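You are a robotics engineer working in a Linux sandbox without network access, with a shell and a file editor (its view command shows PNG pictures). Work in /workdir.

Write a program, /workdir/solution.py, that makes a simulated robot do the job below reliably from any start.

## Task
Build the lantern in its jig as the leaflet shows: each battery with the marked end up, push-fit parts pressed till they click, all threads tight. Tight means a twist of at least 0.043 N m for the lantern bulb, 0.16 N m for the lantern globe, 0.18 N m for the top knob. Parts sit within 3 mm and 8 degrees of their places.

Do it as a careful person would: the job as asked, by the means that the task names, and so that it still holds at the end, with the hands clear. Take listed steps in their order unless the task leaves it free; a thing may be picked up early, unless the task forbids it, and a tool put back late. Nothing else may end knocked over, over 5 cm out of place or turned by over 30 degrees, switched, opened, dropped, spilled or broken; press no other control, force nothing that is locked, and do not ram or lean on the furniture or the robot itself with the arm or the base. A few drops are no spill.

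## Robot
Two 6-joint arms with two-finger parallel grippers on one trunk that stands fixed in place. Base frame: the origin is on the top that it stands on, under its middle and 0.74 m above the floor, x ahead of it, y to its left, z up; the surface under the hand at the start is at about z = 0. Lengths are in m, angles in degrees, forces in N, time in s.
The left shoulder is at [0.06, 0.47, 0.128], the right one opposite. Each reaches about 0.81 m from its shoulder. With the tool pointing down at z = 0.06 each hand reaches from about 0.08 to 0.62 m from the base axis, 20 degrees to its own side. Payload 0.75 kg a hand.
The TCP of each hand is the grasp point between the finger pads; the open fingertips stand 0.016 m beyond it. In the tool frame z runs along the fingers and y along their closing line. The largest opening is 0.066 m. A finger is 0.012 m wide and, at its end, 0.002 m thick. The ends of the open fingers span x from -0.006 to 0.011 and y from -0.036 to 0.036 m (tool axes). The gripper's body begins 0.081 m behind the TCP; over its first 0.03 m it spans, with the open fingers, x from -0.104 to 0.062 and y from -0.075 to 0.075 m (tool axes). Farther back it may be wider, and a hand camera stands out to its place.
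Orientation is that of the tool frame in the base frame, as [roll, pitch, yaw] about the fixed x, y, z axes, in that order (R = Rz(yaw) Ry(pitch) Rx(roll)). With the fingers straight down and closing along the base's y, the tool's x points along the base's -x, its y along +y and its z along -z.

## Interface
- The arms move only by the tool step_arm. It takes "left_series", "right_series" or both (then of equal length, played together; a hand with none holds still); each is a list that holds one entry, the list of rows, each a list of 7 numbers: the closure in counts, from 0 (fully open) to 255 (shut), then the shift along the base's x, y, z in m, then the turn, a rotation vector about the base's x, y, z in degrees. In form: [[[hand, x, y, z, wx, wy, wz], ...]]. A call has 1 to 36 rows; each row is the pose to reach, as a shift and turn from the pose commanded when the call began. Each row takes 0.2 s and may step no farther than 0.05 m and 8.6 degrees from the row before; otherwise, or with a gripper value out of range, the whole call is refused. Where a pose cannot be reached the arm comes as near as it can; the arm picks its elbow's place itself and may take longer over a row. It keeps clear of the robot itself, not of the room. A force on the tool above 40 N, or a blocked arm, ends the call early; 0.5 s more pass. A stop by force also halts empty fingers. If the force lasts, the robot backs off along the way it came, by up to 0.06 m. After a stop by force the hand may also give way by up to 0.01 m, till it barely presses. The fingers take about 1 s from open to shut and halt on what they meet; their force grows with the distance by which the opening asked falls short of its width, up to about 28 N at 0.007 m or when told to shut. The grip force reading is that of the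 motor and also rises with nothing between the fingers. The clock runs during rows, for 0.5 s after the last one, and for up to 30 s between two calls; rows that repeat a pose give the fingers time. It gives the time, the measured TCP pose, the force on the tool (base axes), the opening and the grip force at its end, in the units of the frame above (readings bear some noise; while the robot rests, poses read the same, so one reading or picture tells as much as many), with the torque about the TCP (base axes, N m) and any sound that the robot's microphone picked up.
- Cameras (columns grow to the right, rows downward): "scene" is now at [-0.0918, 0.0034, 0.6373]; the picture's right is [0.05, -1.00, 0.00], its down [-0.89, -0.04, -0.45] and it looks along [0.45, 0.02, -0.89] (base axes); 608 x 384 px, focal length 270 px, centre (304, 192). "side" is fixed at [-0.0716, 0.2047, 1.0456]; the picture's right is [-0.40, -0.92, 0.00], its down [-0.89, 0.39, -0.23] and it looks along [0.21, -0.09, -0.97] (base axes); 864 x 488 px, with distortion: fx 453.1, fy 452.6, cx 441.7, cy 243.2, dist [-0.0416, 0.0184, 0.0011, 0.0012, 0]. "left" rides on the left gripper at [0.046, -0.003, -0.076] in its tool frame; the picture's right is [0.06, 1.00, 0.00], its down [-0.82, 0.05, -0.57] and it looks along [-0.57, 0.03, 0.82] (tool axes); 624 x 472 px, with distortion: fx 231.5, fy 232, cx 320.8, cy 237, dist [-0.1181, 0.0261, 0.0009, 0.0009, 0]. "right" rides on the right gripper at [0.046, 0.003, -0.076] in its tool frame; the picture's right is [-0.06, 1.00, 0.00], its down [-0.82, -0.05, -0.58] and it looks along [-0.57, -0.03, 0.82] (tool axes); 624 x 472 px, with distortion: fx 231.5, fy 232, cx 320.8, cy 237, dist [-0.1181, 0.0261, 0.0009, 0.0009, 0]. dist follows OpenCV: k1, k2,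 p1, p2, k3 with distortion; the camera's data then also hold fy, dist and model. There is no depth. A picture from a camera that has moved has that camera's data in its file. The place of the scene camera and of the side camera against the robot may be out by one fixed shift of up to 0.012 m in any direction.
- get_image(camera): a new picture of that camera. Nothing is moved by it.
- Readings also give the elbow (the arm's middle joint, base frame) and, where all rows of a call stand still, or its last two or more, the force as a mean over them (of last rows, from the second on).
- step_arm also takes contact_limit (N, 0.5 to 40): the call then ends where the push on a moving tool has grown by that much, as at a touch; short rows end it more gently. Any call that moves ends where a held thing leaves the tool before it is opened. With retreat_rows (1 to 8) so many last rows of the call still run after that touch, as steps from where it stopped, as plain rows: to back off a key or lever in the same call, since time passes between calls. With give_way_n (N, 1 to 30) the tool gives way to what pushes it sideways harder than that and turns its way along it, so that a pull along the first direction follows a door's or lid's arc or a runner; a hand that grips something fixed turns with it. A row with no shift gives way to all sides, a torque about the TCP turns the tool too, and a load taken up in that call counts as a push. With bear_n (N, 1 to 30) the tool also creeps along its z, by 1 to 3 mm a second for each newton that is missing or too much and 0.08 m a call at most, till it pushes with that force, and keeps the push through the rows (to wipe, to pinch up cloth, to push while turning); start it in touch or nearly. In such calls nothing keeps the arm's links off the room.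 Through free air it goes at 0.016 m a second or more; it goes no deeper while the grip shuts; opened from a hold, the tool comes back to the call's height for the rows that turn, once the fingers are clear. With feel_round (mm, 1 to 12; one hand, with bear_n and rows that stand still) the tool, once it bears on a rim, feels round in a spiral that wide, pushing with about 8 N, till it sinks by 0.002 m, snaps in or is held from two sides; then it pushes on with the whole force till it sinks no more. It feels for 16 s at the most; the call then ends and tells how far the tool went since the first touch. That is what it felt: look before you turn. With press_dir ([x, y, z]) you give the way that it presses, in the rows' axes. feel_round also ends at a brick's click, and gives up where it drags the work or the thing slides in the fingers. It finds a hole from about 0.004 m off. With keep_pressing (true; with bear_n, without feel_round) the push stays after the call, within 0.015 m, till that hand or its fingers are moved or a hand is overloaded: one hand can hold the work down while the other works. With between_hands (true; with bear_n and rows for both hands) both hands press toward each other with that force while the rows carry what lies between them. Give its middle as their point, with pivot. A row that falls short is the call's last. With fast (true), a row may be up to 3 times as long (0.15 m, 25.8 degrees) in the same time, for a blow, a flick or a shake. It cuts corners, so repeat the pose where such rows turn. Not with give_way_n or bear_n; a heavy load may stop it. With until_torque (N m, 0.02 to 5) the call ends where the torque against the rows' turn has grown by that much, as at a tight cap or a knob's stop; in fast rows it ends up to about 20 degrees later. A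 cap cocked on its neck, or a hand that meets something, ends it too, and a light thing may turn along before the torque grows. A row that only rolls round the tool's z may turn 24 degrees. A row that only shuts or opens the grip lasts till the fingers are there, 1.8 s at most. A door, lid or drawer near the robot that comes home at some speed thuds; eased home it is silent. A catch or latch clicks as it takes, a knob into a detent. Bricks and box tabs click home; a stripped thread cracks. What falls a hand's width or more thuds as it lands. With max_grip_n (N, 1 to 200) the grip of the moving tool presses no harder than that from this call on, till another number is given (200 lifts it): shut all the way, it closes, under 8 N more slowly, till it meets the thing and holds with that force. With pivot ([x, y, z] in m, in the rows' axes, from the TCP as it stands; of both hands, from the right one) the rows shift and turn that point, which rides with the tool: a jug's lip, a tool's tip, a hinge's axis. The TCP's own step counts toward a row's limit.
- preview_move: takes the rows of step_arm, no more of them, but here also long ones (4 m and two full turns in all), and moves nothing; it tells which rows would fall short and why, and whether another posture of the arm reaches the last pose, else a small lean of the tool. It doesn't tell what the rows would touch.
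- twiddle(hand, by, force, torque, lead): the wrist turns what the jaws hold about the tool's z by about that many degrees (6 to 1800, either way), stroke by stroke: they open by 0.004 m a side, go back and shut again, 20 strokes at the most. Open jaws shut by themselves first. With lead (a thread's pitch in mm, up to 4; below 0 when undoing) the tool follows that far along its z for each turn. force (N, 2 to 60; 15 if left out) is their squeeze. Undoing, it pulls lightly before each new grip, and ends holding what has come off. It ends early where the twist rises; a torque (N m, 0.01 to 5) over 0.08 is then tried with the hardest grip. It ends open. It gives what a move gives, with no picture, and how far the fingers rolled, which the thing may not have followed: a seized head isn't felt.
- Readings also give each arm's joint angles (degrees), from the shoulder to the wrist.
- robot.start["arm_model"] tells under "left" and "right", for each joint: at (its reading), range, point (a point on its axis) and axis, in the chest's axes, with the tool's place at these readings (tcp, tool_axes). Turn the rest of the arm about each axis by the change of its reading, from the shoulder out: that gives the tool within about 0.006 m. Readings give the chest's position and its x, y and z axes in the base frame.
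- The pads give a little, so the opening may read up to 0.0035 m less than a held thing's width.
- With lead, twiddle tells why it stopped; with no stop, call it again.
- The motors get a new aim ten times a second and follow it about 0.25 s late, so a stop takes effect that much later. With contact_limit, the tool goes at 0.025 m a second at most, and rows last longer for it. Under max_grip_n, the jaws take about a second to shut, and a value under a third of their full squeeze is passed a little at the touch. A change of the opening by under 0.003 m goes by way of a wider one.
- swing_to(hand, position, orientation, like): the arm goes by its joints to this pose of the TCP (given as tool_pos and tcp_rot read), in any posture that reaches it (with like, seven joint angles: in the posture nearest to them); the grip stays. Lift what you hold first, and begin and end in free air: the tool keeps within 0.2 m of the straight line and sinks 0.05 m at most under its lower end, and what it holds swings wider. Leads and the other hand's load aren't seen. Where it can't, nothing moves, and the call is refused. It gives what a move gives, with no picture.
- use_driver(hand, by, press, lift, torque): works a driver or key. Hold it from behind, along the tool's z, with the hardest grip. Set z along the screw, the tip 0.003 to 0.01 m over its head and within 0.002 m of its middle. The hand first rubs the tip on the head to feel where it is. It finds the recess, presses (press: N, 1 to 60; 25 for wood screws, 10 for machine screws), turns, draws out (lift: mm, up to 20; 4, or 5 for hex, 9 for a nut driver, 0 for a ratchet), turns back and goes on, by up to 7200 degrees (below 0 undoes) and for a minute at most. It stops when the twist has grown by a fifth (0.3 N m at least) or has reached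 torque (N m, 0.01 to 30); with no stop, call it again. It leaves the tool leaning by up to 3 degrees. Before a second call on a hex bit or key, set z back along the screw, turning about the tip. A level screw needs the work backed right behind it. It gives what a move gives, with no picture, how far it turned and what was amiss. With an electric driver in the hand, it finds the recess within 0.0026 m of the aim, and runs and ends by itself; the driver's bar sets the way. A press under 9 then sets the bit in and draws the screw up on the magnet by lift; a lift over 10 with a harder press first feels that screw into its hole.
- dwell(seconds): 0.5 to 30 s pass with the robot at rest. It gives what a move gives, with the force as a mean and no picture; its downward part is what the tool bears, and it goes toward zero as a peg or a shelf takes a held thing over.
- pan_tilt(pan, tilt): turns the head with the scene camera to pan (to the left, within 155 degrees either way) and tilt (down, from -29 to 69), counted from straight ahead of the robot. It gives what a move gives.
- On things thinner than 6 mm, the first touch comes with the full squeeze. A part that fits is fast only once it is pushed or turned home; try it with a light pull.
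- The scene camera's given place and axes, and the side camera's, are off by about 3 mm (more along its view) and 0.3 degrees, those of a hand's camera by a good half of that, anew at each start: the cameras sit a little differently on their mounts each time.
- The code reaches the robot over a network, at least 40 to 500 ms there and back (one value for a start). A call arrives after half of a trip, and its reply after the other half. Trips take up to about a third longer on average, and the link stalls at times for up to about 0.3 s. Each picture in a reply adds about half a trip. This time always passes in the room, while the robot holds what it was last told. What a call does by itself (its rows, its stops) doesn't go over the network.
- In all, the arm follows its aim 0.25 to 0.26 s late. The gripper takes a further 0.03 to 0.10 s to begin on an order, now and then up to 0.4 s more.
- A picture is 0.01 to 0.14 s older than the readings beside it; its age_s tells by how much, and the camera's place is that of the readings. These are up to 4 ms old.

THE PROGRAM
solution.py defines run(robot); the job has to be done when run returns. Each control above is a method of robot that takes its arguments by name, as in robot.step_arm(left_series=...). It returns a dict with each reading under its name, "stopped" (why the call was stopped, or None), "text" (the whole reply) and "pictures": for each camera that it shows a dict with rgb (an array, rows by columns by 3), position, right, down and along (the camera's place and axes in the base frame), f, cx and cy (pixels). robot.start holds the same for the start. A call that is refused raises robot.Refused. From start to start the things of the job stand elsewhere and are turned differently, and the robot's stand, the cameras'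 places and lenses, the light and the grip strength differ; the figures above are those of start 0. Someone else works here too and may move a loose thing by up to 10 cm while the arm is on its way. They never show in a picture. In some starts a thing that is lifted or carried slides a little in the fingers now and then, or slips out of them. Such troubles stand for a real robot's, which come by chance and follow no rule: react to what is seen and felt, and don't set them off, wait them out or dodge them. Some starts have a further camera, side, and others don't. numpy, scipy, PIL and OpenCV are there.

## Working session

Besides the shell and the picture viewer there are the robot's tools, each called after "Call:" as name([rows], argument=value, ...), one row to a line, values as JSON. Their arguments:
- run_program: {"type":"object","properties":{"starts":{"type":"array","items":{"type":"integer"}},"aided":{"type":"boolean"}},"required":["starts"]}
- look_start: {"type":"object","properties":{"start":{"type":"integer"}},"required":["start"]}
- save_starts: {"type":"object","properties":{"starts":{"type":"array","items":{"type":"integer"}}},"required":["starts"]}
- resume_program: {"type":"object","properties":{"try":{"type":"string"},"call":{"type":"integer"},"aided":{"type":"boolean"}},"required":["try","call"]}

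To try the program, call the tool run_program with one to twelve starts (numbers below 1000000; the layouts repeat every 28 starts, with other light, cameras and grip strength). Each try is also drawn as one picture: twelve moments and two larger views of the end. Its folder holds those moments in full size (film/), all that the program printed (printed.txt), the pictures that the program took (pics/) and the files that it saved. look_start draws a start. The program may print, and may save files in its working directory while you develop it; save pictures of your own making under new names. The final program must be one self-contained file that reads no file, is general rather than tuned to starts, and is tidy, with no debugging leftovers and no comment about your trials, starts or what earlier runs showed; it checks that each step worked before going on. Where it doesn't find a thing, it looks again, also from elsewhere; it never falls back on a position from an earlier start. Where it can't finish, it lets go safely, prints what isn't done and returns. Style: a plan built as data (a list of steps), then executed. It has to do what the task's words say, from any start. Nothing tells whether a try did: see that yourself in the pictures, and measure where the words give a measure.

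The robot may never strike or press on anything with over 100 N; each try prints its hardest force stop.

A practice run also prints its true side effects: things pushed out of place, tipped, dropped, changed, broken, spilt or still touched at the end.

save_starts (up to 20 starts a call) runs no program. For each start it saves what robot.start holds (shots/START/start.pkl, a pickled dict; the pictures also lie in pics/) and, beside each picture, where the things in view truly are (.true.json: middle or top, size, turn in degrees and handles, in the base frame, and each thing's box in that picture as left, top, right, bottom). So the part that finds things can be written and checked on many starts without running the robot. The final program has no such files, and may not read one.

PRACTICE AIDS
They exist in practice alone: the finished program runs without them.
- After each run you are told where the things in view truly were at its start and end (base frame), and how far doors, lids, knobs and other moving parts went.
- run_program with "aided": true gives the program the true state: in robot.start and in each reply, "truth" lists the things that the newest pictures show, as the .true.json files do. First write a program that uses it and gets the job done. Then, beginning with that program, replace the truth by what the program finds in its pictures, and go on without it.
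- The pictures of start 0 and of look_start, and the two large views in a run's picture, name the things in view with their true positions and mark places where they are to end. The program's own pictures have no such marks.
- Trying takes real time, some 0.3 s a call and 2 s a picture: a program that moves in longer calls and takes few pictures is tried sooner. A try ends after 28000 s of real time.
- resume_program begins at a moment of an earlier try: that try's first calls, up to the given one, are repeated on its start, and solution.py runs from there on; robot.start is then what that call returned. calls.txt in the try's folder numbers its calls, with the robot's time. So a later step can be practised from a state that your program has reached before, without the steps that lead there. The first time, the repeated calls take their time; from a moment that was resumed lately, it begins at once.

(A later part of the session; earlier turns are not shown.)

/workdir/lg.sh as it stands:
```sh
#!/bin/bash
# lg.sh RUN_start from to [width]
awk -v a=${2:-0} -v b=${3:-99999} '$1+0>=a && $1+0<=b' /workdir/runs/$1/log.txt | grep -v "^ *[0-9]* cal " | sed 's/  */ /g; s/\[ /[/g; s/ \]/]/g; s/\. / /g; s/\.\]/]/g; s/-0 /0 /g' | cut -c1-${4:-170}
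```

```bash
cd /workdir; cat src/g_room.py src/h_cell.py src/j_route.py
```

```text
# ---------------------------------------------------------------- keeping clear

FINGER = np.array([(x, side * radius, z, radius) for side in (-1, 1) for z, radius, xs in (
    (13.5, 2.5, (-2, 3, 8)), (8, 3, (-2, 3, 8)), (1, 4.5, (-2, 3, 8)), (-8, 6.5, (-2, 8)), (-19, 9, (-2, 9)),
    (-33, 12, (-2, 11)), (-50, 16, (0, 14)), (-70, 20, (0, 14))) for x in xs]) * MM
PALM = np.array([(46, 0, -80, 16)] + [(x, y, -96, 16) for x in np.linspace(-89, 47, 8) for y in np.linspace(-60, 60, 7)]
                + [(x, y, -135, 36) for x in (-75, -25, 25) for y in (-42, 0, 42)]) * MM
FINGER_BALLS, HAND_BALLS = len(FINGER), len(FINGER) + len(PALM)
# The robot's own guard keeps the fingers this much farther from the arm's foot than the rest of the hand.
GUARD = 20 * MM * (np.arange(HAND_BALLS) < FINGER_BALLS)


def hand_balls(width):
    """Balls (x, y, z, radius; tool frame) that cover the fingers, the gripper's body and its camera."""
    return np.vstack([FINGER + np.sign(FINGER) * (0, width / 2, 0, 0), PALM])


def arm_balls(link, postures, hand):
    """Centres (postures by balls by 3) and radii of balls that cover the hand and the arm's links."""
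    elbow, wrist, tool, _ = link.chain(postures)
    on_hand = np.einsum('nij,mj->nmi', tool[:, :3, :3], hand[:, :3]) + tool[:, None, :3, 3]
    fore = wrist[:, None] + (elbow - wrist)[:, None] * np.linspace(0, 1, 9)[:, None]
    upper = elbow[:, None] + (link.shoulder - elbow)[:, None] * np.linspace(0.15, 0.45, 3)[:, None]
    radii = np.r_[hand[:, 3], np.linspace(0.04, 0.055, 9), np.full(3, 0.05)]
    return np.concatenate([on_hand, fore, upper], axis=1), radii


def distance_to(body, points):
    """Signed distances of points from a body's prisms, holes left aside."""
    local = apply(inverse(body.where), points)
    best = np.full(local.shape[:-1], np.inf)
    for solid in body.solids:
        if solid.z1 - solid.z0 < 1 * MM:
            continue
        off = local[..., :2] - solid.outline.at
        if solid.outline.round:
            across = np.linalg.norm(off, axis=-1) - solid.outline.size
        else:
            off = np.abs(off) - solid.outline.size
            across = np.linalg.norm(np.maximum(off, 0), axis=-1) + np.minimum(off.max(axis=-1), 0)
        along = np.maximum(solid.z0 - local[..., 2], local[..., 2] - solid.z1)
        outside = np.hypot(np.maximum(across, 0), np.maximum(along, 0))
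        best = np.minimum(best, outside + np.minimum(np.maximum(across, along), 0))
    return best


def top_of(body):
    """The height of a body's highest point, at most."""
    lean = np.hypot(*body.where[2, :2])
    return max(apply(body.where, (*solid.outline.at, z))[2] + lean * np.linalg.norm(solid.outline.size)
               for solid in body.solids for z in (solid.z0, solid.z1))


def load_balls(body):
    """Balls that cover a body, in the frame in which it is placed."""
    balls = []
    for solid in body.solids:
        half = np.r_[np.ones(2) * solid.outline.size, (solid.z1 - solid.z0) / 2]
        radius = np.clip(half.min(), 6 * MM, 17 * MM)
        spans = [np.linspace(-1, 1, int(np.ceil(h / radius * 1.2)) if h > radius else 1) * max(h - radius, 0) for h in half]
        grid = np.stack(np.meshgrid(*spans), -1).reshape(-1, 3) + np.r_[solid.outline.at, (solid.z0 + solid.z1) / 2]
        balls.append(np.c_[apply(body.where, grid), np.full(len(grid), radius)])
    return np.vstack(balls)


def clearance(centres, radii, bodies):
    """For each posture, the least gap between its balls and some bodies, up to 0.04 m."""
    least = np.full(len(centres), 0.04)
    middles, sizes = map(np.array, zip(*(body.ball for body in bodies)))
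    near = cdist(middles, centres.reshape(-1, 3)).reshape(len(bodies), len(centres), -1) - radii - sizes[:, None, None]
    for i in np.flatnonzero(near.min(axis=(1, 2)) < 0.04):
        posture, ball = np.nonzero(near[i] < least[:, None])
        if len(ball):
            np.minimum.at(least, posture, distance_to(bodies[i], centres[posture, ball]) - radii[ball])
    return least

# ---------------------------------------------------------------- the robot at its table

class Thing(Body):
    """A part or a fixture, with what is known of its place.

    elusive: a view missed it although it was there; failures: how often each arm and hold went wrong with it.
    """

    def __init__(self, kind, where):
        super().__init__(list(SHAPES[kind]), where)
        self.kind, self.fitted, self.elusive, self.failures = kind, False, False, Counter()


class Cell:
    """Both arms, the cameras and the things on the table; unsure holds the spaces in which anything may stand."""

    def __init__(self, robot):
        self.robot = robot
        self.left, self.right = Arm(robot, 'left'), Arm(robot, 'right')
        self.arms = [self.left, self.right]
        self.things, self.unsure = [], []
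        self.fixtures = [Body([rod(52, 0, 75, 'black'), rod(30, 0, 500, 'black'),
                               rod(40, 250, 700, 'black', at=(-60, 0))], pose())]
        self.fixtures += [Body([rod(108, 0, 25, 'black'), rod(85, 0, 72, 'black'), rod(58, 0, 160, 'black')],
                               upright(*arm.link.shoulder[:2])) for arm in self.arms]

    def other(self, arm):
        return self.right if arm is self.left else self.left

    def all(self, kind):
        return [t for t in self.things if t.kind == kind]

    @property
    def base(self):
        return self.all('base')[0]

    def obstacles(self, *but):
        """The fixtures, and the things that no hand holds."""
        return self.fixtures + [t for t in self.things if t not in (*but, self.left.held, self.right.held)]

    def lantern(self):
        """The base and what has been fitted to it."""
        return [self.base] + [t for t in self.things if t.fitted]

    def balls(self, arm, postures, width=None, load=True):
        hand = hand_balls(arm.width if width is None else width)
        if arm.held and load:
            hand = np.vstack([hand, load_balls(Body(arm.held.solids, arm.in_hand))])
        postures = np.atleast_2d(postures)
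        return arm_balls(arm.link, postures + arm.offsets(postures[-1], arm.error), hand)

    def room(self, arm, postures, width=None, spare=(), grasping=False):
        """The gap that the arm leaves to anything in each of these postures.

        When grasping, the load, the other arm and the gap between fingers and table don't count,
        and all but the fingers have to keep farther off.
        """
        centres, radii = self.balls(arm, postures, width, not grasping)
        wary = radii + 8 * MM * grasping * (np.arange(len(radii)) >= FINGER_BALLS)
        least = clearance(centres, wary, self.unsure + self.obstacles(*spare))
        least = np.minimum(least, (centres[..., 2] - radii)[:, FINGER_BALLS * grasping:].min(axis=1))
        least = np.minimum(least, clearance(centres[:, :HAND_BALLS], radii[:HAND_BALLS] + GUARD + arm.wariness, [arm.foot]))
        if not grasping:
            others, sizes = self.balls(self.other(arm), self.other(arm).q)
            apart = np.linalg.norm(centres[:, None, ::8] - others[0, ::8, None], axis=-1).min(axis=(1, 2))
            for i in np.flatnonzero(apart < 0.25):
                least[i] = min(least[i], (cdist(centres[i], others[0]) - radii[:, None] - sizes).min())
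        return least

    def waypoints(self, arm, goal):
        """Postures above the arm and above its goal, and drawn-in ones between the two."""
        found = [arm.posture(shifted(arm.tool_at(q), Z * up), q) for q in (arm.q, goal) for up in (0.03, 0.07, 0.12, 0.2)]
        wrists = ((0.5, 0.32), (0.44, 0.39), (0.4, 0.26), (0.34, 0.42), (0.28, 0.34), (0.54, 0.25))
        for share, (radius, height), aside in product((0, 0.5, 1), wrists, (0, -25, 25)):
            q = arm.q + share * (goal - arm.q)
            wrist = arm.link.shoulder + about(Z, aside) @ spin(2, arm.link.sense * q[0]) @ (radius, 0, height)
            rot = about(Z, aside) @ arm.link.tool(q)[:3, :3]
            for rot in [rot] + [swing(rot[:, 2], -Z) @ rot] * bool(rot[2, 2] > -0.9):
                found.append(arm.posture(pose(wrist + HAND * rot[:, 2], rot), q))
        return [q for q in found if q is not None]

    def way(self, arm, goal, wanted=0.025):
        """A short series of postures that leads to the goal with room to spare."""
        nodes = np.array([arm.q, goal] + self.waypoints(arm, goal))
        ends, end_rooms = arm.link.tool(nodes[:2])[:, :3, 3], self.room(arm, nodes[:2])

        def shortfall(postures):
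            eased = np.minimum(0.9 * end_rooms, end_rooms - MM) + 0.2 * cdist(arm.link.tool(postures)[:, :3, 3], ends)
            return np.maximum(np.minimum(eased.min(axis=1), wanted) - self.room(arm, postures), 0)

        nodes = nodes[shortfall(nodes) < 5 * MM]
        effort = nodes * (1, 1, 1, 0.3, 0.5, 0.2)
        costs, checked = cdist(effort, effort) + 0.1, set()
        while True:
            total, before = shortest_path(costs, indices=0, return_predecessors=True)
            if not np.isfinite(total[1]):
                raise Trouble(f'the {arm.name} arm finds no free way')
            path = [1]
            while path[0]:
                path.insert(0, before[path[0]])
            unchecked = set(zip(path, path[1:])) - checked
            if not unchecked:
                return list(nodes[path[1:]])
            for a, b in unchecked:
                count = int((np.abs(nodes[b] - nodes[a]) / (0.03, 0.03, 0.03, 0.08, 0.06, 0.15)).max()) + 3
                short = shortfall(np.linspace(nodes[a], nodes[b], count)).max() / MM
                costs[a, b] += np.inf if short > 15 else (short / 5) ** 2
            checked |= unchecked

    def travel(self, arm, goal):
        """Takes the arm to a posture on a way that keeps clear of everything."""
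        if goal is None:
            raise Trouble(f'the {arm.name} arm cannot reach there')
        arm.follow(self.way(arm, goal))

    def reach_any(self, arm, tools):
        """Travels to the first of these tool poses that has room; tells whether there was one."""
        for tool in tools:
            goal = arm.posture(tool, margin=0.05)
            if goal is not None and self.room(arm, [goal])[0] > 0.03:
                self.travel(arm, goal)
                return True
        return False

    def rise(self, arm, space):
        """Takes an arm up out of a space."""
        for q in [arm.q] + self.waypoints(arm, arm.q):
            if clearance(*self.balls(arm, q), [space])[0] > 0.01:
                if q is arm.q:
                    return
                if self.room(arm, [q])[0] > 0.01:
                    return self.travel(arm, q)

    def park(self, arm):
        """Takes an arm out of the way, to its own side."""
        outward = 10 * np.sign(arm.link.shoulder[1])
        at = arm.link.shoulder * (1, 1, 0) + about(Z, outward) @ (0.3, 0, 0.26)
        goal = arm.posture(pose(at, tool_down(outward)))
        if np.abs(goal - arm.q).max() > 0.15:
            self.travel(arm, goal)

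    def picture(self, camera, arms):
        """A new picture, in which these arms may be in the way."""
        view = View(self.robot.get_image(camera=camera)['pictures'][camera])
        for arm in arms:
            centres, radii = self.balls(arm, arm.q)
            view.robot_balls += zip(centres[0], radii + 5 * MM)
        return view

    def look(self, arm):
        """A new picture from a hand's camera, placed by the arm's calibration."""
        view = self.picture(arm.name, [self.other(arm)])
        exact = arm.link.joints(view.where @ inverse(arm.mount), arm.q)
        arm.q = view.q = arm.q if exact is None else exact
        view.arm, view.where, view.doubt = arm, arm.camera_at(arm.q), spread(0.5, 0.2)
        view.hands, view.last_row = [Body(finger_shape(arm.width), arm.tool)], 0.55 * view.size[1]
        return view


class Calibration:
    """Finds the arms' errors and the base's place from pictures of the base taken in many postures."""

    def __init__(self, cell, base):
        self.cell, self.base, self.first_guess, self.records = cell, base, base.where, []
        arm = np.r_[np.radians([1, 1, 1, 3, 3, 3, 0.15]), np.full(3, 1.5 * MM), np.radians([0.2] * 3)]
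        self.scale = np.r_[arm, arm, 15 * MM, 15 * MM, 0.7 * MM, np.radians([0.05, 0.05, 3])]
        self.expected = np.r_[cell.left.error, cell.right.error, np.zeros(6)]
        self.state, self.cov = self.expected.copy(), np.diag(self.scale ** 2)

    def predict(self, arm, q, state):
        """The base's pose in a hand camera's frame."""
        error = state[:13] if arm is self.cell.left else state[13:26]
        return inverse(arm.camera_at(q, error)) @ nudged(self.first_guess, state[26:])

    def slopes(self, arm, q):
        here = self.predict(arm, q, self.state)
        out = np.zeros((6, len(self.state)))
        for i in np.r_[np.arange(13) + 13 * (arm is self.cell.right), 26:32]:
            out[:, i] = gap(here, self.predict(arm, q, self.state + 1e-6 * np.eye(len(self.state))[i])) / 1e-6
        return here, out

    def add(self, view):
        """Takes in one picture; tells whether the base was recognised in it."""
        _, slopes = self.slopes(view.arm, view.q)
        prior = slopes @ self.cov @ slopes.T + spread(0.3, 0.15)
        unsure = np.sqrt(np.trace(prior[:3, :3])) * view.focal[0] / np.linalg.norm(view.eye - self.base.where[:3, 3])
        start = swung_to_match(view, self.base, min(8 + 3 * unsure, 60))
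        fit = Fit(self.base, [view.exact()], prior, start=start, reaches=(9, 6, 4, 2.5, 2))
        if fit.count < 60 or fit.agreement < 0.55:
            return False
        lhs, rhs = fit.sightings[0].equations(fit.where)
        damping = np.linalg.inv(np.eye(6) + lhs @ spread(0.2, 0.08))
        self.records.append((view.arm, view.q, inverse(view.where) @ fit.where, damping @ lhs, damping @ rhs))
        self.solve()
        return True

    def solve(self):
        for _ in range(2):
            lhs, rhs = np.diag(self.scale ** -2), (self.state - self.expected) / self.scale ** 2
            self.misfits = []
            for arm, q, seen, h, g in self.records:
                here, slopes = self.slopes(arm, q)
                miss = gap(seen, here)
                self.misfits.append(np.sqrt(miss @ h @ miss / 6))
                weight = 1 if seen is self.records[-1][2] and not _ else 1 / (1 + (self.misfits[-1] / 4) ** 2)
                lhs += weight * slopes.T @ h @ slopes
                rhs += weight * slopes.T @ (h @ miss + g)
            self.cov = np.linalg.inv(lhs)
            self.state -= self.cov @ rhs
        self.cell.left.error, self.cell.right.error = self.state[:13].copy(), self.state[13:26].copy()
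        self.base.where = nudged(self.first_guess, self.state[26:])



# ---------------------------------------------------------------- choosing hands, holds and stops

LEANS = (0, 15, 30, 45, 52, 60, -15, -38, -45)
PAD = np.array([3, 0, 10]) * MM
TIP_CORNERS = np.array([(x, y, 16.3) for x in (-3.5, 10) for y in (-1, 1)]) * MM

Hold = namedtuple('Hold', 'in_hand lean cost')
Grasp = namedtuple('Grasp', 'arm number hold source target last cost')


def opening_for(kind, play):
    return min((PARTS[kind].width + 2 * play) * MM, FULL_OPENING)


def holds_of(kind):
    """The ways to hold a part: from either end, straight or leaning about the fingers' closing line."""
    part, holds = PARTS[kind], []
    ends = [(pose(), part.tips)] + [(pose(Z * part.top * MM, OVER), part.under)] * bool(part.under)
    for (end, tips), yaw, lean in product(ends, part.yaws, LEANS):
        rot, (cos, sin) = tool_down(yaw, lean), np.abs(about(Z, lean)[:2, 0])
        pad = PAD * (lean != 0 or kind not in THREADS, 1, 1)
        tool = pose(Z * (tips + 6 * cos + 6.5 * sin) * MM - rot @ pad, rot)
        holds.append(Hold(inverse(end @ tool), lean, abs(lean) / 60 + 0.1 * (lean < 0)))
        short = 6.3 * sin + 7 * cos + 1.2 - (part.lying or np.inf)
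        if short > 0 and not -30 < lean < 50:
            tool = shifted(tool, -X * np.sign(lean) * short * MM)
            holds.append(Hold(inverse(end @ tool), lean, holds[-1].cost + 0.3))
    return holds


class Place:
    """A pose in which a part can rest.

    entry: how far above it (mm) the part begins to slide in; clear: how far above it the part is free;
    leans: those allowed there; cost: of stopping there on the way.
    """

    def __init__(self, where, entry=0.0, clear=0.0, leans=LEANS, cost=0.0):
        self.where, self.entry, self.clear, self.leans, self.cost = where, entry, max(entry, clear), leans, cost

    def posed(self, where):
        return Place(where, self.entry, self.clear)


class Router:
    """Finds the cheapest series of grasps that takes a thing to a place, if need be by way of stops."""

    def __init__(self, cell, thing):
        self.cell, self.thing, self.part = cell, thing, PARTS[thing.kind]
        self.holds = holds_of(thing.kind)

    def access(self, arm, place, hold, opening):
        """The risk of this hold at this place, and the equivalent pose of the part for which it is least."""
        heights = np.array([0, 5, 15, 35, max(60, place.clear + 25)])
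        choices = []
        for angle in range(0, 360, self.part.period or 15):
            where = place.where @ pose(rot=about(Z, angle))
            tool = where @ inverse(hold.in_hand)
            if tool[2, 2] > -0.45 or abs(tool[2, 1]) > 0.3:
                continue
            if apply(tool, TIP_CORNERS * (1, opening / MM / 2, 1))[:, 2].min() < 0.8 * MM:
                continue
            q = arm.posture(tool, margin=0.06)
            if q is not None:
                choices.append((0.03 * q[5] ** 2 + 0.1 * q[3] ** 2 + 0.4 * (q[4] < 0.4), angle, where, tool))
        best = np.inf, None
        for strain, _, where, tool in sorted(choices):
            if strain > best[0] - 0.05:
                break
            postures = [arm.posture(shifted(tool, Z * height * MM), margin=0.06) for height in heights]
            if all(q is not None for q in postures):
                room = self.cell.room(arm, postures, opening, [self.thing], grasping=True) / MM
                tightness = np.maximum(1 - room / np.minimum(7 + heights / 4, 17), 0)
                risk = strain + 0.4 * (postures[-1][2] < 0.6) + 1.5 * tightness @ tightness
                if room.min() > 0.3 and risk < best[0]:
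                    best = risk, where
        return best

    def table(self, place, play=6):
        """Cost and pose for every arm and hold that works at a place."""
        found = {}
        for arm, (number, hold) in product(self.cell.arms, enumerate(self.holds)):
            if hold.lean in place.leans:
                risk, where = self.access(arm, place, hold, opening_for(self.thing.kind, play))
                if where is not None:
                    found[arm, number] = risk + (hold.cost + self.thing.failures[arm, number] + 1) / 2, where
        return found

    def free_spots(self):
        """The roomiest spots of the table: between the arms, and before the left one."""
        grid = np.mgrid[0.1:0.44:0.01, -0.16:0.4:0.01].reshape(2, -1).T
        bodies = self.cell.obstacles(self.thing)
        room = np.min([distance_to(body, np.c_[grid, np.full(len(grid), z)]) - z / 4
                       for body in bodies for z in (0.002, 0.08)], axis=0) - self.thing.ball[1]
        far = np.array([np.linalg.norm(grid - arm.link.shoulder[:2], axis=1) for arm in self.cell.arms])
        spots = []
        for reach in (far.max(axis=0), far.max(axis=0), far.max(axis=0) - 0.04, far.max(axis=0) - 0.08, far[0], far[0]):
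            score = np.minimum(room, 0.04) - np.maximum(reach - 0.54, 0) - 0.02 * reach
            for spot in spots:
                score[np.linalg.norm(grid - spot, axis=1) < 0.04] = -1
            if room[score.argmax()] > 0.006:
                spots.append(grid[score.argmax()])
        return spots

    def stops(self):
        kind, part, stops = self.thing.kind, self.part, []
        for spot in self.free_spots():
            if kind != 'bar':
                stops.append(Place(upright(*spot), cost=1.5 * (kind in ('bulb', 'handle'))))
            if kind == 'handle':
                stops += [Place(upright(*spot, yaw), cost=1.5) for yaw in (45, 90, 135)]
            if kind == 'battery':
                stops.append(Place(pose((*spot, part.top * MM), OVER)))
            if part.lying:
                lying = pose((-part.top / 2 * MM, 0, part.lying * MM), ON_SIDE)
                stops += [Place(upright(*spot, yaw) @ lying, cost=0.5) for yaw in range(0, 360, 45)]
        for rack in self.cell.all('rack'):
            for x, y in {'bar': BAR_HOLES, 'bulb': [BULB_HOLE]}.get(kind, []):
                where = rack.where @ pose((x * MM, y * MM, 6 * MM))
                if all(np.linalg.norm((t.where - where)[:2, 3]) > 0.015 for t in self.cell.things if t is not rack):
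                    stops.append(Place(where, 14))
        return stops

    def source(self, goal):
        where = self.thing.where
        if np.linalg.norm((where - goal.where)[:2, 3]) < 0.01:
            return Place(where, clear=max(goal.clear - (where - goal.where)[2, 3] / MM, 0))
        return Place(where, 14 * (where[2, 2] > 0.9 and where[2, 3] > 3 * MM))

    def first_grasp(self, goal):
        """The grasp with which the best route begins, or None."""
        source = self.source(goal)
        places, tables = [source, goal], [self.table(source), self.table(goal, 2.5)]
        if not all(tables):
            return None

        def leg(a, b):
            return min([(tables[a][key][0] + tables[b][key][0] + places[b].cost, order, key)
                        for order, key in enumerate(tables[a]) if key in tables[b]], default=(np.inf, 0, None))

        if leg(0, 1)[0] > 1.2 + sum(min(cost for cost, _ in table.values()) for table in tables):
            places += self.stops()
            tables += [self.table(place) for place in places[2:]]
        costs = np.array([[leg(a, b)[0] for b in range(len(places))] for a in range(len(places))])
        to_go = shortest_path(costs.T, indices=1)
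        then = 1 + int(np.argmin((costs[0] + to_go)[1:]))
        cost, _, key = leg(0, then)
        if not np.isfinite(cost + to_go[then]):
            return None
        ends = [places[i].posed(tables[i][key][1]) for i in (0, then)]
        return Grasp(*key, self.holds[key[1]], *ends, then == 1, cost + to_go[then])
```

```bash
cd /workdir; cat src/k_leg.py src/l_screw.py src/m_fitter.py src/z_run.py
```

```text
# ---------------------------------------------------------------- carrying a part

# Where to try a seat, one after the other: along the fingers' closing line and across it (mm).
TRIES = (0, 0), (0, 0), (0, 1.5), (0, -1.5), (1.3, 0), (-1.3, 0), (0, 3), (0, -3)


class Leg:
    """One hand takes a thing from one place to the next. Heights are in mm above that place."""

    def __init__(self, scout, thing, grasp):
        self.scout, self.cell, self.thing, self.grasp = scout, scout.cell, thing, grasp
        self.arm, self.part = grasp.arm, PARTS[thing.kind]
        self.place, self.goal, self.anchor, self.arrived = grasp.target, grasp.target.where, None, False
        self.seat = inverse(self.cell.base.where) @ self.goal

    def above(self, tool, bodies):
        """By how much a tool pose has to be raised for the fingertips to pass over some bodies."""
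        return max(map(top_of, bodies)) - apply(tool, TIP_CORNERS * (1, FULL_OPENING / MM / 2, 1))[:, 2].min()

    def hover(self):
        """Brings the open hand over the thing and measures its place; tells whether it is still where it was."""
        arm, thing = self.arm, self.thing
        thing.where = expected = self.grasp.source.where
        tool = expected @ inverse(self.grasp.hold.in_hand)
        arm.aim_fingers(opening_for(thing.kind, 6))
        self.cell.travel(arm, arm.posture(shifted(tool, Z * (self.above(tool, [thing]) + 22 * MM))))
        return self.scout.check(thing, self.cell.look(arm)) and np.linalg.norm((thing.where - expected)[:3, 3]) < 6 * MM

    def pick(self):
        arm, thing, hold = self.arm, self.thing, self.grasp.hold.in_hand
        tool = thing.where @ inverse(hold)
        rise = self.above(tool, [thing])
        arm.settle(shifted(tool, Z * (rise + 5 * MM)), across=1 * MM, height=3 * MM)
        if rise > 18 * MM:
            arm.straight(shifted(tool, Z * 4 * MM))
        arm.settle(tool, across=1 * MM, height=0.8 * MM)
        arm.grip(0, max_grip_n=200)
        if not arm.holds(thing.kind):
            raise Trouble(f'the fingers closed to {arm.width / MM:.0f} mm on the {thing.kind}')
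        self.anchor = inverse(arm.tool) @ thing.where
        self.anchor[1, 3] -= apply(self.anchor, Z * apply(inverse(hold), PAD)[2])[1]
        arm.held, arm.in_hand = thing, self.anchor
        arm.straight(shifted(arm.tool, Z * max(35, self.grasp.source.clear + 12) * MM))
        self.measure_hold()

    def check_grip(self):
        if not self.arm.holds(self.thing.kind):
            raise Trouble(f'the {self.thing.kind} is no longer between the fingers')

    def measure_hold(self):
        """Finds how the thing lies in the hand, also if it has sunk or swung there; returns the view."""
        self.check_grip()
        arm, view = self.arm, self.cell.look(self.arm)
        solids, others, expected = self.thing.solids, self.cell.obstacles(), arm.tool @ self.anchor

        def fitted(where, cov, **options):
            prior = carried(cov, inverse(arm.tool @ pose(PAD)) @ where)
            return Fit(Body(solids, where), [view.exact()], prior, others, **options)

        firm, loose = spread((1.5, 1, 1), 1.5), spread((6, 1, 6), (2, 10, 2))
        fit = unmoved = fitted(expected, firm)
        if fit.agreement < 0.85:
            sunk = [fitted(shifted(expected, -Z * depth * MM), firm) for depth in (4, 8, 12)]
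            fit = best_fit([fit] + sunk)
        if fit.agreement < 0.5:
            starts = expected, swung_to_match(view, Body(solids, expected), 35, others)
            fit = best_fit([fit] + [fitted(expected, loose, start=start, reaches=(14, 9, 6, 4, 2.5, 2)) for start in starts])
        if fit.count > 15 and fit.agreement < 0.25:
            raise Trouble(f'the {self.thing.kind} does not lie in the hand as it should')
        arm.in_hand = inverse(arm.tool) @ fit.where
        if fit is not unmoved:
            self.anchor = arm.in_hand
        return view

    @property
    def foot(self):
        """The point of the part's axis that arrives first."""
        return Z * self.part.top * MM * (1 - np.round(self.goal[2, 2])) / 2

    def tool_for(self, height):
        now = self.arm.in_hand
        if self.part.period:
            return shifted(self.goal, Z * height * MM) @ inverse(now)
        rot = self.goal[:3, :3] @ self.grasp.hold.in_hand[:3, :3].T
        rot = swing(rot @ now[:3, 2], self.goal[:3, 2]) @ rot
        return pose(self.goal[:3, 3] + Z * height * MM - rot @ now[:3, 3], rot)

    def height(self):
        return (apply(self.arm.tool @ self.arm.in_hand, self.foot) - apply(self.goal, self.foot))[2] / MM

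    def settle(self, level, **tolerances):
        self.check_grip()
        return self.arm.settle(self.tool_for(level), apply(self.arm.in_hand, self.foot), **tolerances)

    def carry(self):
        """Brings the thing to just above where it begins to slide in."""
        place = self.place
        self.cell.travel(self.arm, self.arm.posture(self.tool_for(place.clear + 18)))
        if place.clear > place.entry + 15:
            self.measure_hold()
        if place.entry:
            self.settle(place.clear + 8, across=1.5 * MM, height=3 * MM)
        if place.clear > place.entry + 5:
            self.arm.straight(self.tool_for(place.entry + 8))

    def align(self, on_lantern, aside=(0, 0)):
        """Measures the thing against its place, in one picture, and sets it over it, or so many mm aside."""
        view = self.measure_hold()
        if on_lantern:
            view.hands.append(Body(self.thing.solids, self.arm.tool @ self.arm.in_hand))
            self.goal = self.scout.track_lantern(view) @ self.seat
        self.goal = shifted(self.goal, about(Z, heading(self.arm.tool[:3, 1])) @ np.r_[aside, 0] * MM)
        lowest = self.arm.posture(self.tool_for(0), self.arm.q)
        if lowest is None or self.cell.room(self.arm, [lowest], spare=[self.thing], grasping=True)[0] < -2 * MM:
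            raise Trouble(f'the {self.thing.kind} cannot be set down as it lies in the hand')
        self.settle(self.place.entry + 3, across=(0.8 if self.place.entry else 2) * MM, height=1.5 * MM)

    def lower(self, end=0.0, snaps=False):
        """Lowers the thing till it rests at that height or snaps in; tells whether it did."""
        arm = self.arm
        arm.heard.discard('snap')
        aim = height = self.height()
        while not ('snap' in arm.heard if snaps else height < end + 1.5 and aim < end - 1):
            lag = height - aim
            if lag > (7.5 if snaps else 6) or np.linalg.norm(arm.force) > 27 or height < end - 4:
                if snaps and -4 < height < self.place.entry - 3:
                    arm.bear(12)
                return 'snap' in arm.heard if snaps else height < end + 3.5
            stride = 15 if height < self.place.entry - 2 and lag < 2.5 else 5 if lag < 1.5 else 2.5
            aim = max(aim - stride, min(aim - 2.5, end + 2))
            arm.straight(self.tool_for(aim), free=False)
            height = self.height()
        return True

    def release(self, bodies):
        """Opens the fingers and lifts them clear of the thing and of these bodies."""
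        arm, thing = self.arm, self.thing
        arm.held = None
        arm.grip(opening_for(thing.kind, 2.5 if self.place.entry else 5))
        arm.straight(shifted(arm.tool, Z * max(self.above(arm.tool, [thing] + bodies) + 15 * MM, 0)), free=False)

    def set_down(self):
        """Leaves the thing at a place on the table or in a holder."""
        self.carry()
        self.align(on_lantern=False)
        if not self.lower() and self.height() > max(self.place.entry - 4, 8):
            raise Trouble(f'the {self.thing.kind} meets something on its way down')
        self.thing.where = self.goal
        self.release([])
        self.scout.check(self.thing, self.cell.look(self.arm))

    def insert(self, end, snaps):
        """Takes the thing into its seat; where it sticks, it is lifted, measured anew and tried a little aside."""
        self.carry()
        for aside in TRIES:
            self.align(on_lantern=True, aside=aside)
            if self.lower(end, snaps):
                return
            self.arm.straight(self.tool_for(self.place.entry + 8))
        raise Trouble(f'the {self.thing.kind} does not go in')

    def put_back(self):
        self.arm.straight(shifted(self.arm.tool, Z * np.clip(self.place.clear + 12 - self.height(), 5, 100) * MM))
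        self.place, self.goal = self.grasp.source, self.grasp.source.where
        self.set_down()


# ---------------------------------------------------------------- threads

class Screwing:
    """Turns a part down its thread by strokes of the wrist, till the twist shows that it is tight."""

    def __init__(self, cell, arm, thing, seat):
        self.cell, self.arm, self.thing, self.seat = cell, arm, thing, seat
        self.part, self.thread = PARTS[thing.kind], THREADS[thing.kind]
        self.turned, self.idle, self.rises, self.tight = 0.0, [0.045], 0, False

    def stroke_left(self):
        return 166 - self.arm.link.sense * np.degrees(self.arm.command[5])

    def roll(self, degrees):
        """Turns the wrist alone; returns the twist beyond that of running free."""
        arm, count = self.arm, int(abs(degrees) / 20) + 1
        step = np.eye(6)[5] * arm.link.sense * np.radians(degrees) / count
        arm.send([arm.command + step * (i + 1) for i in range(count)])
        return arm.twist - min(np.median(self.idle), 0.07)

    def height(self, further=0.0):
        """How far above its seat the part is, or will be after some more degrees."""
        return self.thread.mouth * max(1 - (self.turned + further) / self.thread.degrees, 0) * MM

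    def tool(self, height):
        rot = self.arm.tool[:3, :3]
        return pose(self.seat[:3, 3] + Z * (height + (self.part.tips + 16) * MM), swing(rot[:, 2], -Z) @ rot)

    def begin(self):
        """The first stroke, with the hold that brought the part, if that is true to the axis."""
        arm, degrees = self.arm, min(self.stroke_left(), 270)
        if np.linalg.norm(arm.in_hand[:2, 3]) < 3 * MM and angle_between(arm.in_hand[:3, 2], -Z) < 4:
            arm.straight(shifted(arm.tool, Z * (self.height(degrees) - self.height() - 2.5 * MM)), free=False)
            self.roll(degrees)
            self.turned += degrees

    def regrip(self):
        """Lets go, turns the wrist back, and takes hold on the thread's axis."""
        arm, thing = self.arm, self.thing
        thing.where = shifted(self.seat, Z * self.height())
        arm.grip(opening_for(thing.kind, 5), max_grip_n=200)
        if np.linalg.norm(arm.miss(self.tool(self.height()))) > 0.01:
            rise = (self.part.top - self.part.tips + 12) * MM
            place = self.tool(self.height() + rise)[:3, 3]
            self.cell.travel(arm, arm.posture(pose(place, tool_down(heading(place - arm.link.shoulder)))))
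            arm.settle(self.tool(self.height() + rise - 8 * MM))
            arm.straight(self.tool(self.height() + 3 * MM))
        self.roll(self.stroke_left() - 330)
        arm.settle(self.tool(self.height() + 0.5 * MM), across=0.6 * MM)

    def squeeze(self, newtons, degrees):
        """Shuts the fingers and bears on the part for a turn by so many degrees."""
        arm = self.arm
        arm.grip(0, max_grip_n=newtons)
        if not arm.holds(self.thing.kind):
            raise Trouble(f'the fingers closed to {arm.width / MM:.0f} mm on the {self.thing.kind}')
        if degrees:
            arm.straight(shifted(arm.tool, Z * (self.height(degrees) - self.height() - 0.5 * MM)), free=False)

    def run_down(self):
        """Turns the part with a light grip till the twist rises; tells whether it did."""
        while self.turned < 1.5 * self.thread.degrees + 720:
            self.regrip()
            self.squeeze(self.thread.squeeze, 330)
            for _ in range(3):
                twist = self.roll(self.stroke_left() if self.stroke_left() < 115 else 110)
                self.turned += 110
                if twist > 0.05:
                    return True
                self.idle.append(self.arm.twist)
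        return False

    def pull_tight(self):
        """Turns on in small steps with the hardest grip; tells whether the part got tight."""
        twists = []
        if self.stroke_left() < 90:
            self.regrip()
        self.squeeze(200, 0)
        while self.stroke_left() > 4 and (len(twists) < 8 or max(twists[-8:]) > 0.05):
            twists.append(self.roll(4))
            if twists[-1] > 1.25 * self.thread.torque + 0.04:
                return True
        return sum(twist > self.thread.torque + 0.02 for twist in twists) >= 3

    def finish(self):
        """Tells whether the part got tight; if not, its thread has not taken and it rests on the mouth."""
        while not self.tight and self.run_down():
            self.tight, self.rises = self.pull_tight(), self.rises + 1
        self.arm.grip(opening_for(self.thing.kind, 5), max_grip_n=200)
        if self.rises > 3 and not self.tight:
            raise Trouble('it resists, but the fingers cannot pull it tight')
        self.thing.where = shifted(self.seat, Z * self.thread.mouth * MM * (not self.tight))
        return self.tight


# ---------------------------------------------------------------- carrying out the steps

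# seat: the part's place from the base's foot (mm); over: whether it goes in upside down;
# entry, clear: see Place; drop: how far it falls in by itself; snaps: whether it clicks home.
Step = namedtuple('Step', 'kind seat entry clear over drop snaps', defaults=(0, False, 0, False))
PRESS_POINTS = {'cover': (43, 0, 54.4), 'bar': (0, 0, 103.5), 'handle': (0, 0, 75.5)}


class Fitter:
    """Fits one part after the other, and puts right what goes wrong on the way."""

    def __init__(self, scout):
        self.scout, self.cell, self.leg, self.screwing = scout, scout.cell, None, None

    def seat(self, step, raised=0.0):
        return self.cell.base.where @ pose((np.array(step.seat) + Z * raised) * MM, OVER if step.over else None)

    def carry_out(self, step):
        self.leg, searches = None, 0
        for arm in self.cell.arms:
            arm.wariness = 0.0
        for _ in range(18):
            try:
                if self.leg and self.leg.arrived:
                    if self.finish(step):
                        return self.mend_snaps()
                elif (searches or not self.leg or self.leg.thing not in self.scout.missing) and self.choose(step):
                    self.bring(step)
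                elif searches < 3:
                    searches += 1
                    self.seek(step, rounds=4 * searches)
                else:
                    break
            except Trouble as trouble:
                print(f'{step.kind}: {trouble}')
                self.recover()
        raise Trouble(f"the {step.kind} {'could not be fitted' if self.loose(step) else 'is nowhere to be seen'}")

    def loose(self, step):
        return [thing for thing in self.cell.all(step.kind) if not thing.fitted]

    def choose(self, step):
        """Plans the next leg, for the part that is best taken; tells whether there is one."""
        upright_hold = step.kind in THREADS or step.drop
        goal = Place(self.seat(step, step.drop), step.entry, step.clear, [0] if upright_hold else LEANS)
        last, legs = self.leg and self.leg.thing, []
        for thing in sorted(self.loose(step), key=lambda thing: thing is not last):
            grasp = Router(self.cell, thing).first_grasp(goal)
            if grasp:
                legs.append(Leg(self.scout, thing, grasp))
                if thing is last:
                    break
        self.leg = min(legs, key=lambda leg: leg.grasp.cost, default=self.leg)
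        return bool(legs)

    def bring(self, step):
        """Takes the part one leg further: to a stop on its way, or into its seat."""
        leg, thread = self.leg, THREADS.get(step.kind)
        self.cell.park(self.cell.other(leg.arm))
        if not leg.hover():
            return
        leg.pick()
        if not leg.grasp.last:
            return leg.set_down()
        leg.insert(thread.mouth if thread else 0, step.snaps)
        leg.thing.where = self.cell.base.where @ shifted(leg.seat, -Z * step.drop * MM)
        leg.arm.held, leg.arrived = None, True
        if thread:
            self.screwing = Screwing(self.cell, leg.arm, leg.thing, leg.goal)
            self.screwing.begin()

    def finish(self, step):
        """Tightens a part that has arrived, and lets go; tells whether its twist, its click or a look shows it fitted."""
        leg = self.leg
        tight = step.kind in THREADS and self.screwing.finish()
        leg.release(self.cell.lantern())
        leg.thing.fitted = leg.arrived = tight if step.kind in THREADS else step.snaps or self.confirm()
        return leg.thing.fitted

    def confirm(self):
        """Looks whether the part sits in its seat, and else whether it is somewhere on the table."""
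        cell, thing = self.cell, self.leg.thing
        seat, views = inverse(cell.base.where) @ thing.where, [cell.look(self.leg.arm)]
        for attempt in range(3):
            if attempt:
                self.scout.looks += 1
                views += filter(None, [self.scout.look_at(thing.ball[0])])
            seen = Body(thing.solids, self.scout.track_lantern(views[-1]) @ seat)
            thing.where, prior = cell.base.where @ seat, level_spread(seen.where, (1.5, 1.5, 4), 3)
            fit = Fit(seen, [views[-1].exact()], prior, cell.obstacles(thing), reaches=(9, 6, 4, 2.5, 2))
            if fit.count >= 12 and fit.agreement > 0.45 and np.linalg.norm(fit.step[:3] / MM / (3.5, 3.5, 5)) < 1:
                return True
        self.scout.find_again([thing], thing.ball[0], views, rounds=3)
        if thing not in self.scout.missing:
            return False
        print(f'{thing.kind}: let go in its seat and not seen anywhere else')
        self.scout.restore(thing)
        return True

    def seek(self, step, rounds):
        """Looks for the step's part all over the table, and for one that was lost on its way also in its seat."""
        scout, leg = self.scout, self.leg
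        lost = [thing for thing in scout.missing if step.kind in [t.kind for t in with_contents(thing)]]
        wanted = lost or self.loose(step)
        if leg and leg.thing in lost and leg.grasp.last:
            raised = THREADS[step.kind].mouth if step.kind in THREADS else 2 * step.snaps
            where = self.seat(step, raised)
            view = scout.look_at(where[:3, 3])
            if view and scout.sighted(leg.thing, [view], where, reaches=[0]) is not None:
                leg.thing.where, leg.arrived = where, not raised
                return scout.restore(leg.thing)
        if wanted:
            scout.find_again(wanted, wanted[0].ball[0], rounds=rounds)

    def recover(self):
        """After a trouble: a part still in the hand is put back, one that has left it is sought."""
        leg = self.leg
        if not leg:
            return
        arm, thing, carried_off = leg.arm, leg.thing, bool(leg.arm.held)
        for _ in range(3):
            try:
                arm.forget_command()
                if arm.held:
                    arm.grip(0)
                if arm.held and arm.holds(thing.kind):
                    thing.failures[arm, leg.grasp.number] += 1
                    return leg.put_back()
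                arm.held, absent = None, thing.elusive and arm.width < 5 * MM and not carried_off
                arm.grip(max(arm.width, opening_for(thing.kind, 3) * (arm.width > 5 * MM)), max_grip_n=200)
                self.cell.rise(arm, ANY_PART)
                if absent:
                    self.scout.empty_places.append(Body([rod(12, -12, 12, 'table')], pose(thing.ball[0])))
                if carried_off or absent:
                    thing.where, thing.elusive = arm.tool @ leg.grasp.hold.in_hand, False
                    self.scout.find_again([thing], thing.ball[0], rounds=4)
                else:
                    thing.failures[arm, leg.grasp.number] += 0.5
                return
            except Trouble as trouble:
                print(f'{thing.kind}: {trouble}')

    def mend_snaps(self):
        """If something was heard to pop out, the push-fit parts are pressed home again."""
        if any('pop' in arm.heard for arm in self.cell.arms):
            for thing in reversed(self.cell.lantern()):
                if thing.kind in PRESS_POINTS:
                    self.press(apply(thing.where, np.array(PRESS_POINTS[thing.kind]) * MM))
            for arm in self.cell.arms:
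                arm.heard.clear()

    def press(self, point):
        """Presses on a point with the shut fingertips, if a hand gets there."""
        cell = self.cell
        for arm, yaw in product(cell.arms, (0, 45, -45, 90, -90)):
            rot = tool_down(heading(point - arm.link.shoulder) + yaw)
            tool = pose(point - rot @ np.array([3, 0, 16.3]) * MM, rot)
            low, high = (arm.posture(shifted(tool, Z * up), margin=0.05) for up in (0.004, 0.035))
            if low is not None and high is not None and cell.room(arm, [low], 0.002, grasping=True)[0] > 1 * MM:
                cell.park(cell.other(arm))
                arm.grip(0.002)
                cell.travel(arm, high)
                arm.settle(shifted(tool, Z * 4 * MM), across=1 * MM)
                arm.straight(shifted(tool, -Z * 1 * MM), free=False)
                arm.bear(14)
                arm.straight(shifted(tool, Z * 0.035), free=False)
                return

    def stand_clear(self):
        """Takes both hands away from the work, empty."""
        for arm in self.cell.arms:
            try:
                if arm.held:
                    self.recover()
                self.cell.park(arm)
            except Trouble as trouble:
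                print(trouble)


# ---------------------------------------------------------------- the job

PLAN = [
    Step('battery', (-23, 23, 9.9), entry=36),
    Step('battery', (23, -23, 9.9), entry=36),
    Step('battery', (23, 23, 71.3), entry=36, over=True),
    Step('battery', (-23, -23, 71.3), entry=36, over=True),
    Step('disc', (0, 0, 70.8), entry=11.5),
    Step('cover', (0, 0, 38.5), entry=9, clear=50, snaps=True),
    Step('cone', (0, 0, 92.9), entry=29, drop=6),
    Step('button', (-43.3, 0, 92.9), entry=9, clear=15),
    Step('bulb', (0, 0, 117), entry=11),
    Step('tube', (0, 0, 119.7), entry=8, clear=36),
    Step('gasket', (0, 0, 92.9), entry=14.5, clear=78),
    Step('globe', (0, 0, 100.5), entry=8, clear=70),
    *[Step('bar', (x, y, 92.9), entry=9.6, snaps=True) for x, y in POSTS],
    Step('hood', (0, 0, 189), entry=36),
    Step('washer', (0, 0, 207), entry=18),
    Step('knob', (0, 0, 215), entry=10),
    Step('handle', (0, 0, 195), entry=9, clear=40, snaps=True)]
ON_THE_TABLE = ['rack', 'stand', 'leaflet'] + [step.kind for step in PLAN if step.kind not in ('bar', 'handle')]


def run(robot):
    fitter, to_do = Fitter(Scout(Cell(robot))), list(PLAN)
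    try:
        fitter.scout.begin(ON_THE_TABLE)
        while to_do:
            fitter.carry_out(to_do[0])
            to_do.pop(0)
    except Trouble as trouble:
        print(f'Stopped: {trouble}.')
    fitter.stand_clear()
    print('Not fitted: ' + ', '.join(step.kind for step in to_do) if to_do else 'The lantern is built.')
```

```bash
cd /workdir; cat rp.py | head -90; cat t3.py; cat mk.sh; ./lg.sh 039_start9 1 70 170 | head -70
```

```text
# offline replay helpers
from geo0 import *
import json,os
exec(compile(open('/workdir/src/z_run.py').read(),'z','exec')); exec(compile(open('/workdir/x/log.py').read(),'log','exec'))
import builtins; print=builtins.print
NAMES = dict(battery='large battery', disc='contact disc', cone='reflector cone', tube='diffuser tube', gasket='globe gasket', hood='lantern hood', washer='sealing washer', cover='battery cover',
             button='switch button', bulb='lantern bulb', globe='lantern globe', bar='guard bar', knob='top knob', handle='carrying handle', rack='bar holder', stand='handle', base='lantern tub', leaflet='lantern leaflet')
class Fake(Proxy):
    offline=1
    def __init__(s): s.n=0; s.clock=0; s.truth=None; s.Refused=KeyError
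    def get_image(s,camera): return dict(pictures={camera:picture(s.run,s.n)})
def pic_name(run,n):
    fs_=sorted((int(f.split('_')[0]),f[:-4]) for f in os.listdir(f'/workdir/runs/{run}/pics') if f.endswith(('left.png','right.png')))
    L=looks(run); return fs_[len(fs_)-len(L)+L.index(n)][1]
def picture(run,n):
    f=f'/workdir/runs/{run}/pics/'+pic_name(run,n); d=json.load(open(f+'.json')); d['rgb']=cv2.imread(f+'.png')[...,::-1]; return d
def state(run,name):
    DEV['robot']=r=Fake(); r.run=run; st=restore(f'/workdir/runs/{run}/snap/{name}.pkl'); r.truth=st['truth']; return st['fitter']
def looks(run): return sorted(int(f[:4]) for f in os.listdir(f'/workdir/runs/{run}/snap') if f[0].isdigit())
def at(run,n,errors=None):
    """fitter as at look n, and that view"""
    F=state(run,'%04d'%n); cam=pic_name(run,n).split('_')[1]
    if errors:
        for a in F.cell.arms: a.error=errors[a.name]
    return F,F.cell.look(getattr(F.cell,cam))
def survey(run):
    F=state(run,'step00'); end=DEV['robot'].n; E={a.name:a.error for a in F.cell.arms}
    views=[at(run,n,E)[1] for n in looks(run) if n<=end]
    return state(run,'step00'),views
def crop(v,body,others=(),size=300,pad=14):
    e=Edges(v,body,others)
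    if len(e)<2: return [np.zeros((9,9,3),np.uint8)]*2
    box=np.r_[e.pixels.min(0)-pad,e.pixels.max(0)+pad]
    return [draw(v,[],size/(box[2:]-box[:2]).max(),box),show(v,body,others,size=size,pad=pad)]
# finder benchmark on stored surveys
from rp import *
def bench(run):
    s=int(run.split('start')[1])%28
    F,views=survey(run); cell=F.cell; base=cell.all('base')[0]; cell.things=[base]
    for a in cell.arms: a.foot,a.wariness=Body([rod(94,0,73,'black')],upright(*a.link.shoulder[:2])),0
    cell.fixtures=cell.fixtures[:4]
    sc=Scout(cell); sc.missing=[Thing(k,base.where) for k in ON_THE_TABLE]; t0=time.process_time()
    sc.look_closer=lambda n:[]; sc.look_around=lambda *a:[]
    DEV['log']=open('/dev/null','w')
    sc.search(list(sc.missing),views,2)
    T=json.load(open(f'shots/{s}/pics/000_scene.true.json'))['things']; out=[]
    for t in T:
        k=[k for k,v in NAMES.items() if v==t['name']][0]
        d=min([np.linalg.norm(apply(x.where,Z*PARTS[k].top*MM/2)[:2]-t['centre'][:2])/MM for x in cell.all(k)],default=999)
        if d>13: out.append((k,int(d)))
    print(run,len(views),'missing',[t.kind for t in sc.missing],'off',out,'rack',[xyz(t.where) for t in cell.all('rack')],'cpu %.0f'%(time.process_time()-t0),flush=True)
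for r in sys.argv[1:]: bench(r)
#!/bin/bash
# mk.sh [UNTIL] [RUN SNAP]  -> dev build
cd /workdir; echo > /tmp/opt.py
[ -n "$1" ] && echo "UNTIL = $1" >> /tmp/opt.py
[ -n "$2" ] && echo "RESUME = ('$2', '$3')" >> /tmp/opt.py
python3 build.py src/z_run.py /tmp/opt.py x/log.py
 35 errors (array([-1.2, -0.1, 0 , 1.5, 2.5, -4.8, 0.2]), array([-0.1, 1.2, 0.5])) (array([-0.5, 0 , -0.3, 1.9, 1.2, 2.8, 0.1]), array([-0.6, 0.7, -0.5])) [342 117 0] t0 
 37 look_at [52 -253 0] right
 40 look_at [544 494 0] left
 43 look_at [553 -223 0] right
 46 look_at [268 506 0] left
 48 look_at [28 263 0] left
 51 look_at [322 -235 0] right
 53 look_at [586 -160 0] right
 56 look_at [7 107 0] left
 58 look_at [592 443 0] left
 61 look_at [10 -160 0] right
 61 best rack [399 -81 1] t0 y0 cpu 16
 61 best stand [466 -99 0] t0 y4 cpu 1
 61 best disc [206 393 -0] t0 y-2 cpu 0
 61 best cover [439 271 -1] t0 y6 cpu 2
 61 best hood [416 422 -1] t0 y66 cpu 2
 61 best leaflet [545 89 -0] t26 y2 cpu 5
 61 best battery [39 286 0] t0 y2 cpu 1
 61 best battery [578 458 -0] t0 y5 cpu 1
 61 best battery [302 321 -0] t0 y12 cpu 1
 61 best battery [204 -41 -0] t0 y-1 cpu 1
 61 best gasket [510 -217 0] t0 y0 cpu 0
 61 best globe [143 -120 -0] t0 y5 cpu 0
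 61 best washer [459 34 -0] t0 y6 cpu 0
 61 best knob [248 -213 0] t0 y0 cpu 0
 61 best cone [237 75 2] t0 y0 cpu 3
 61 best button [228 -121 -0] t0 y0 cpu 0
 61 best bulb [510 -292 -0] t0 y-1 cpu 0
 61 best tube None cpu 2
 64 look_at [349 512 0] left
 67 look_at [388 -262 0] right
 67 best tube None cpu 6
 70 look_at [109 275 0] left
```

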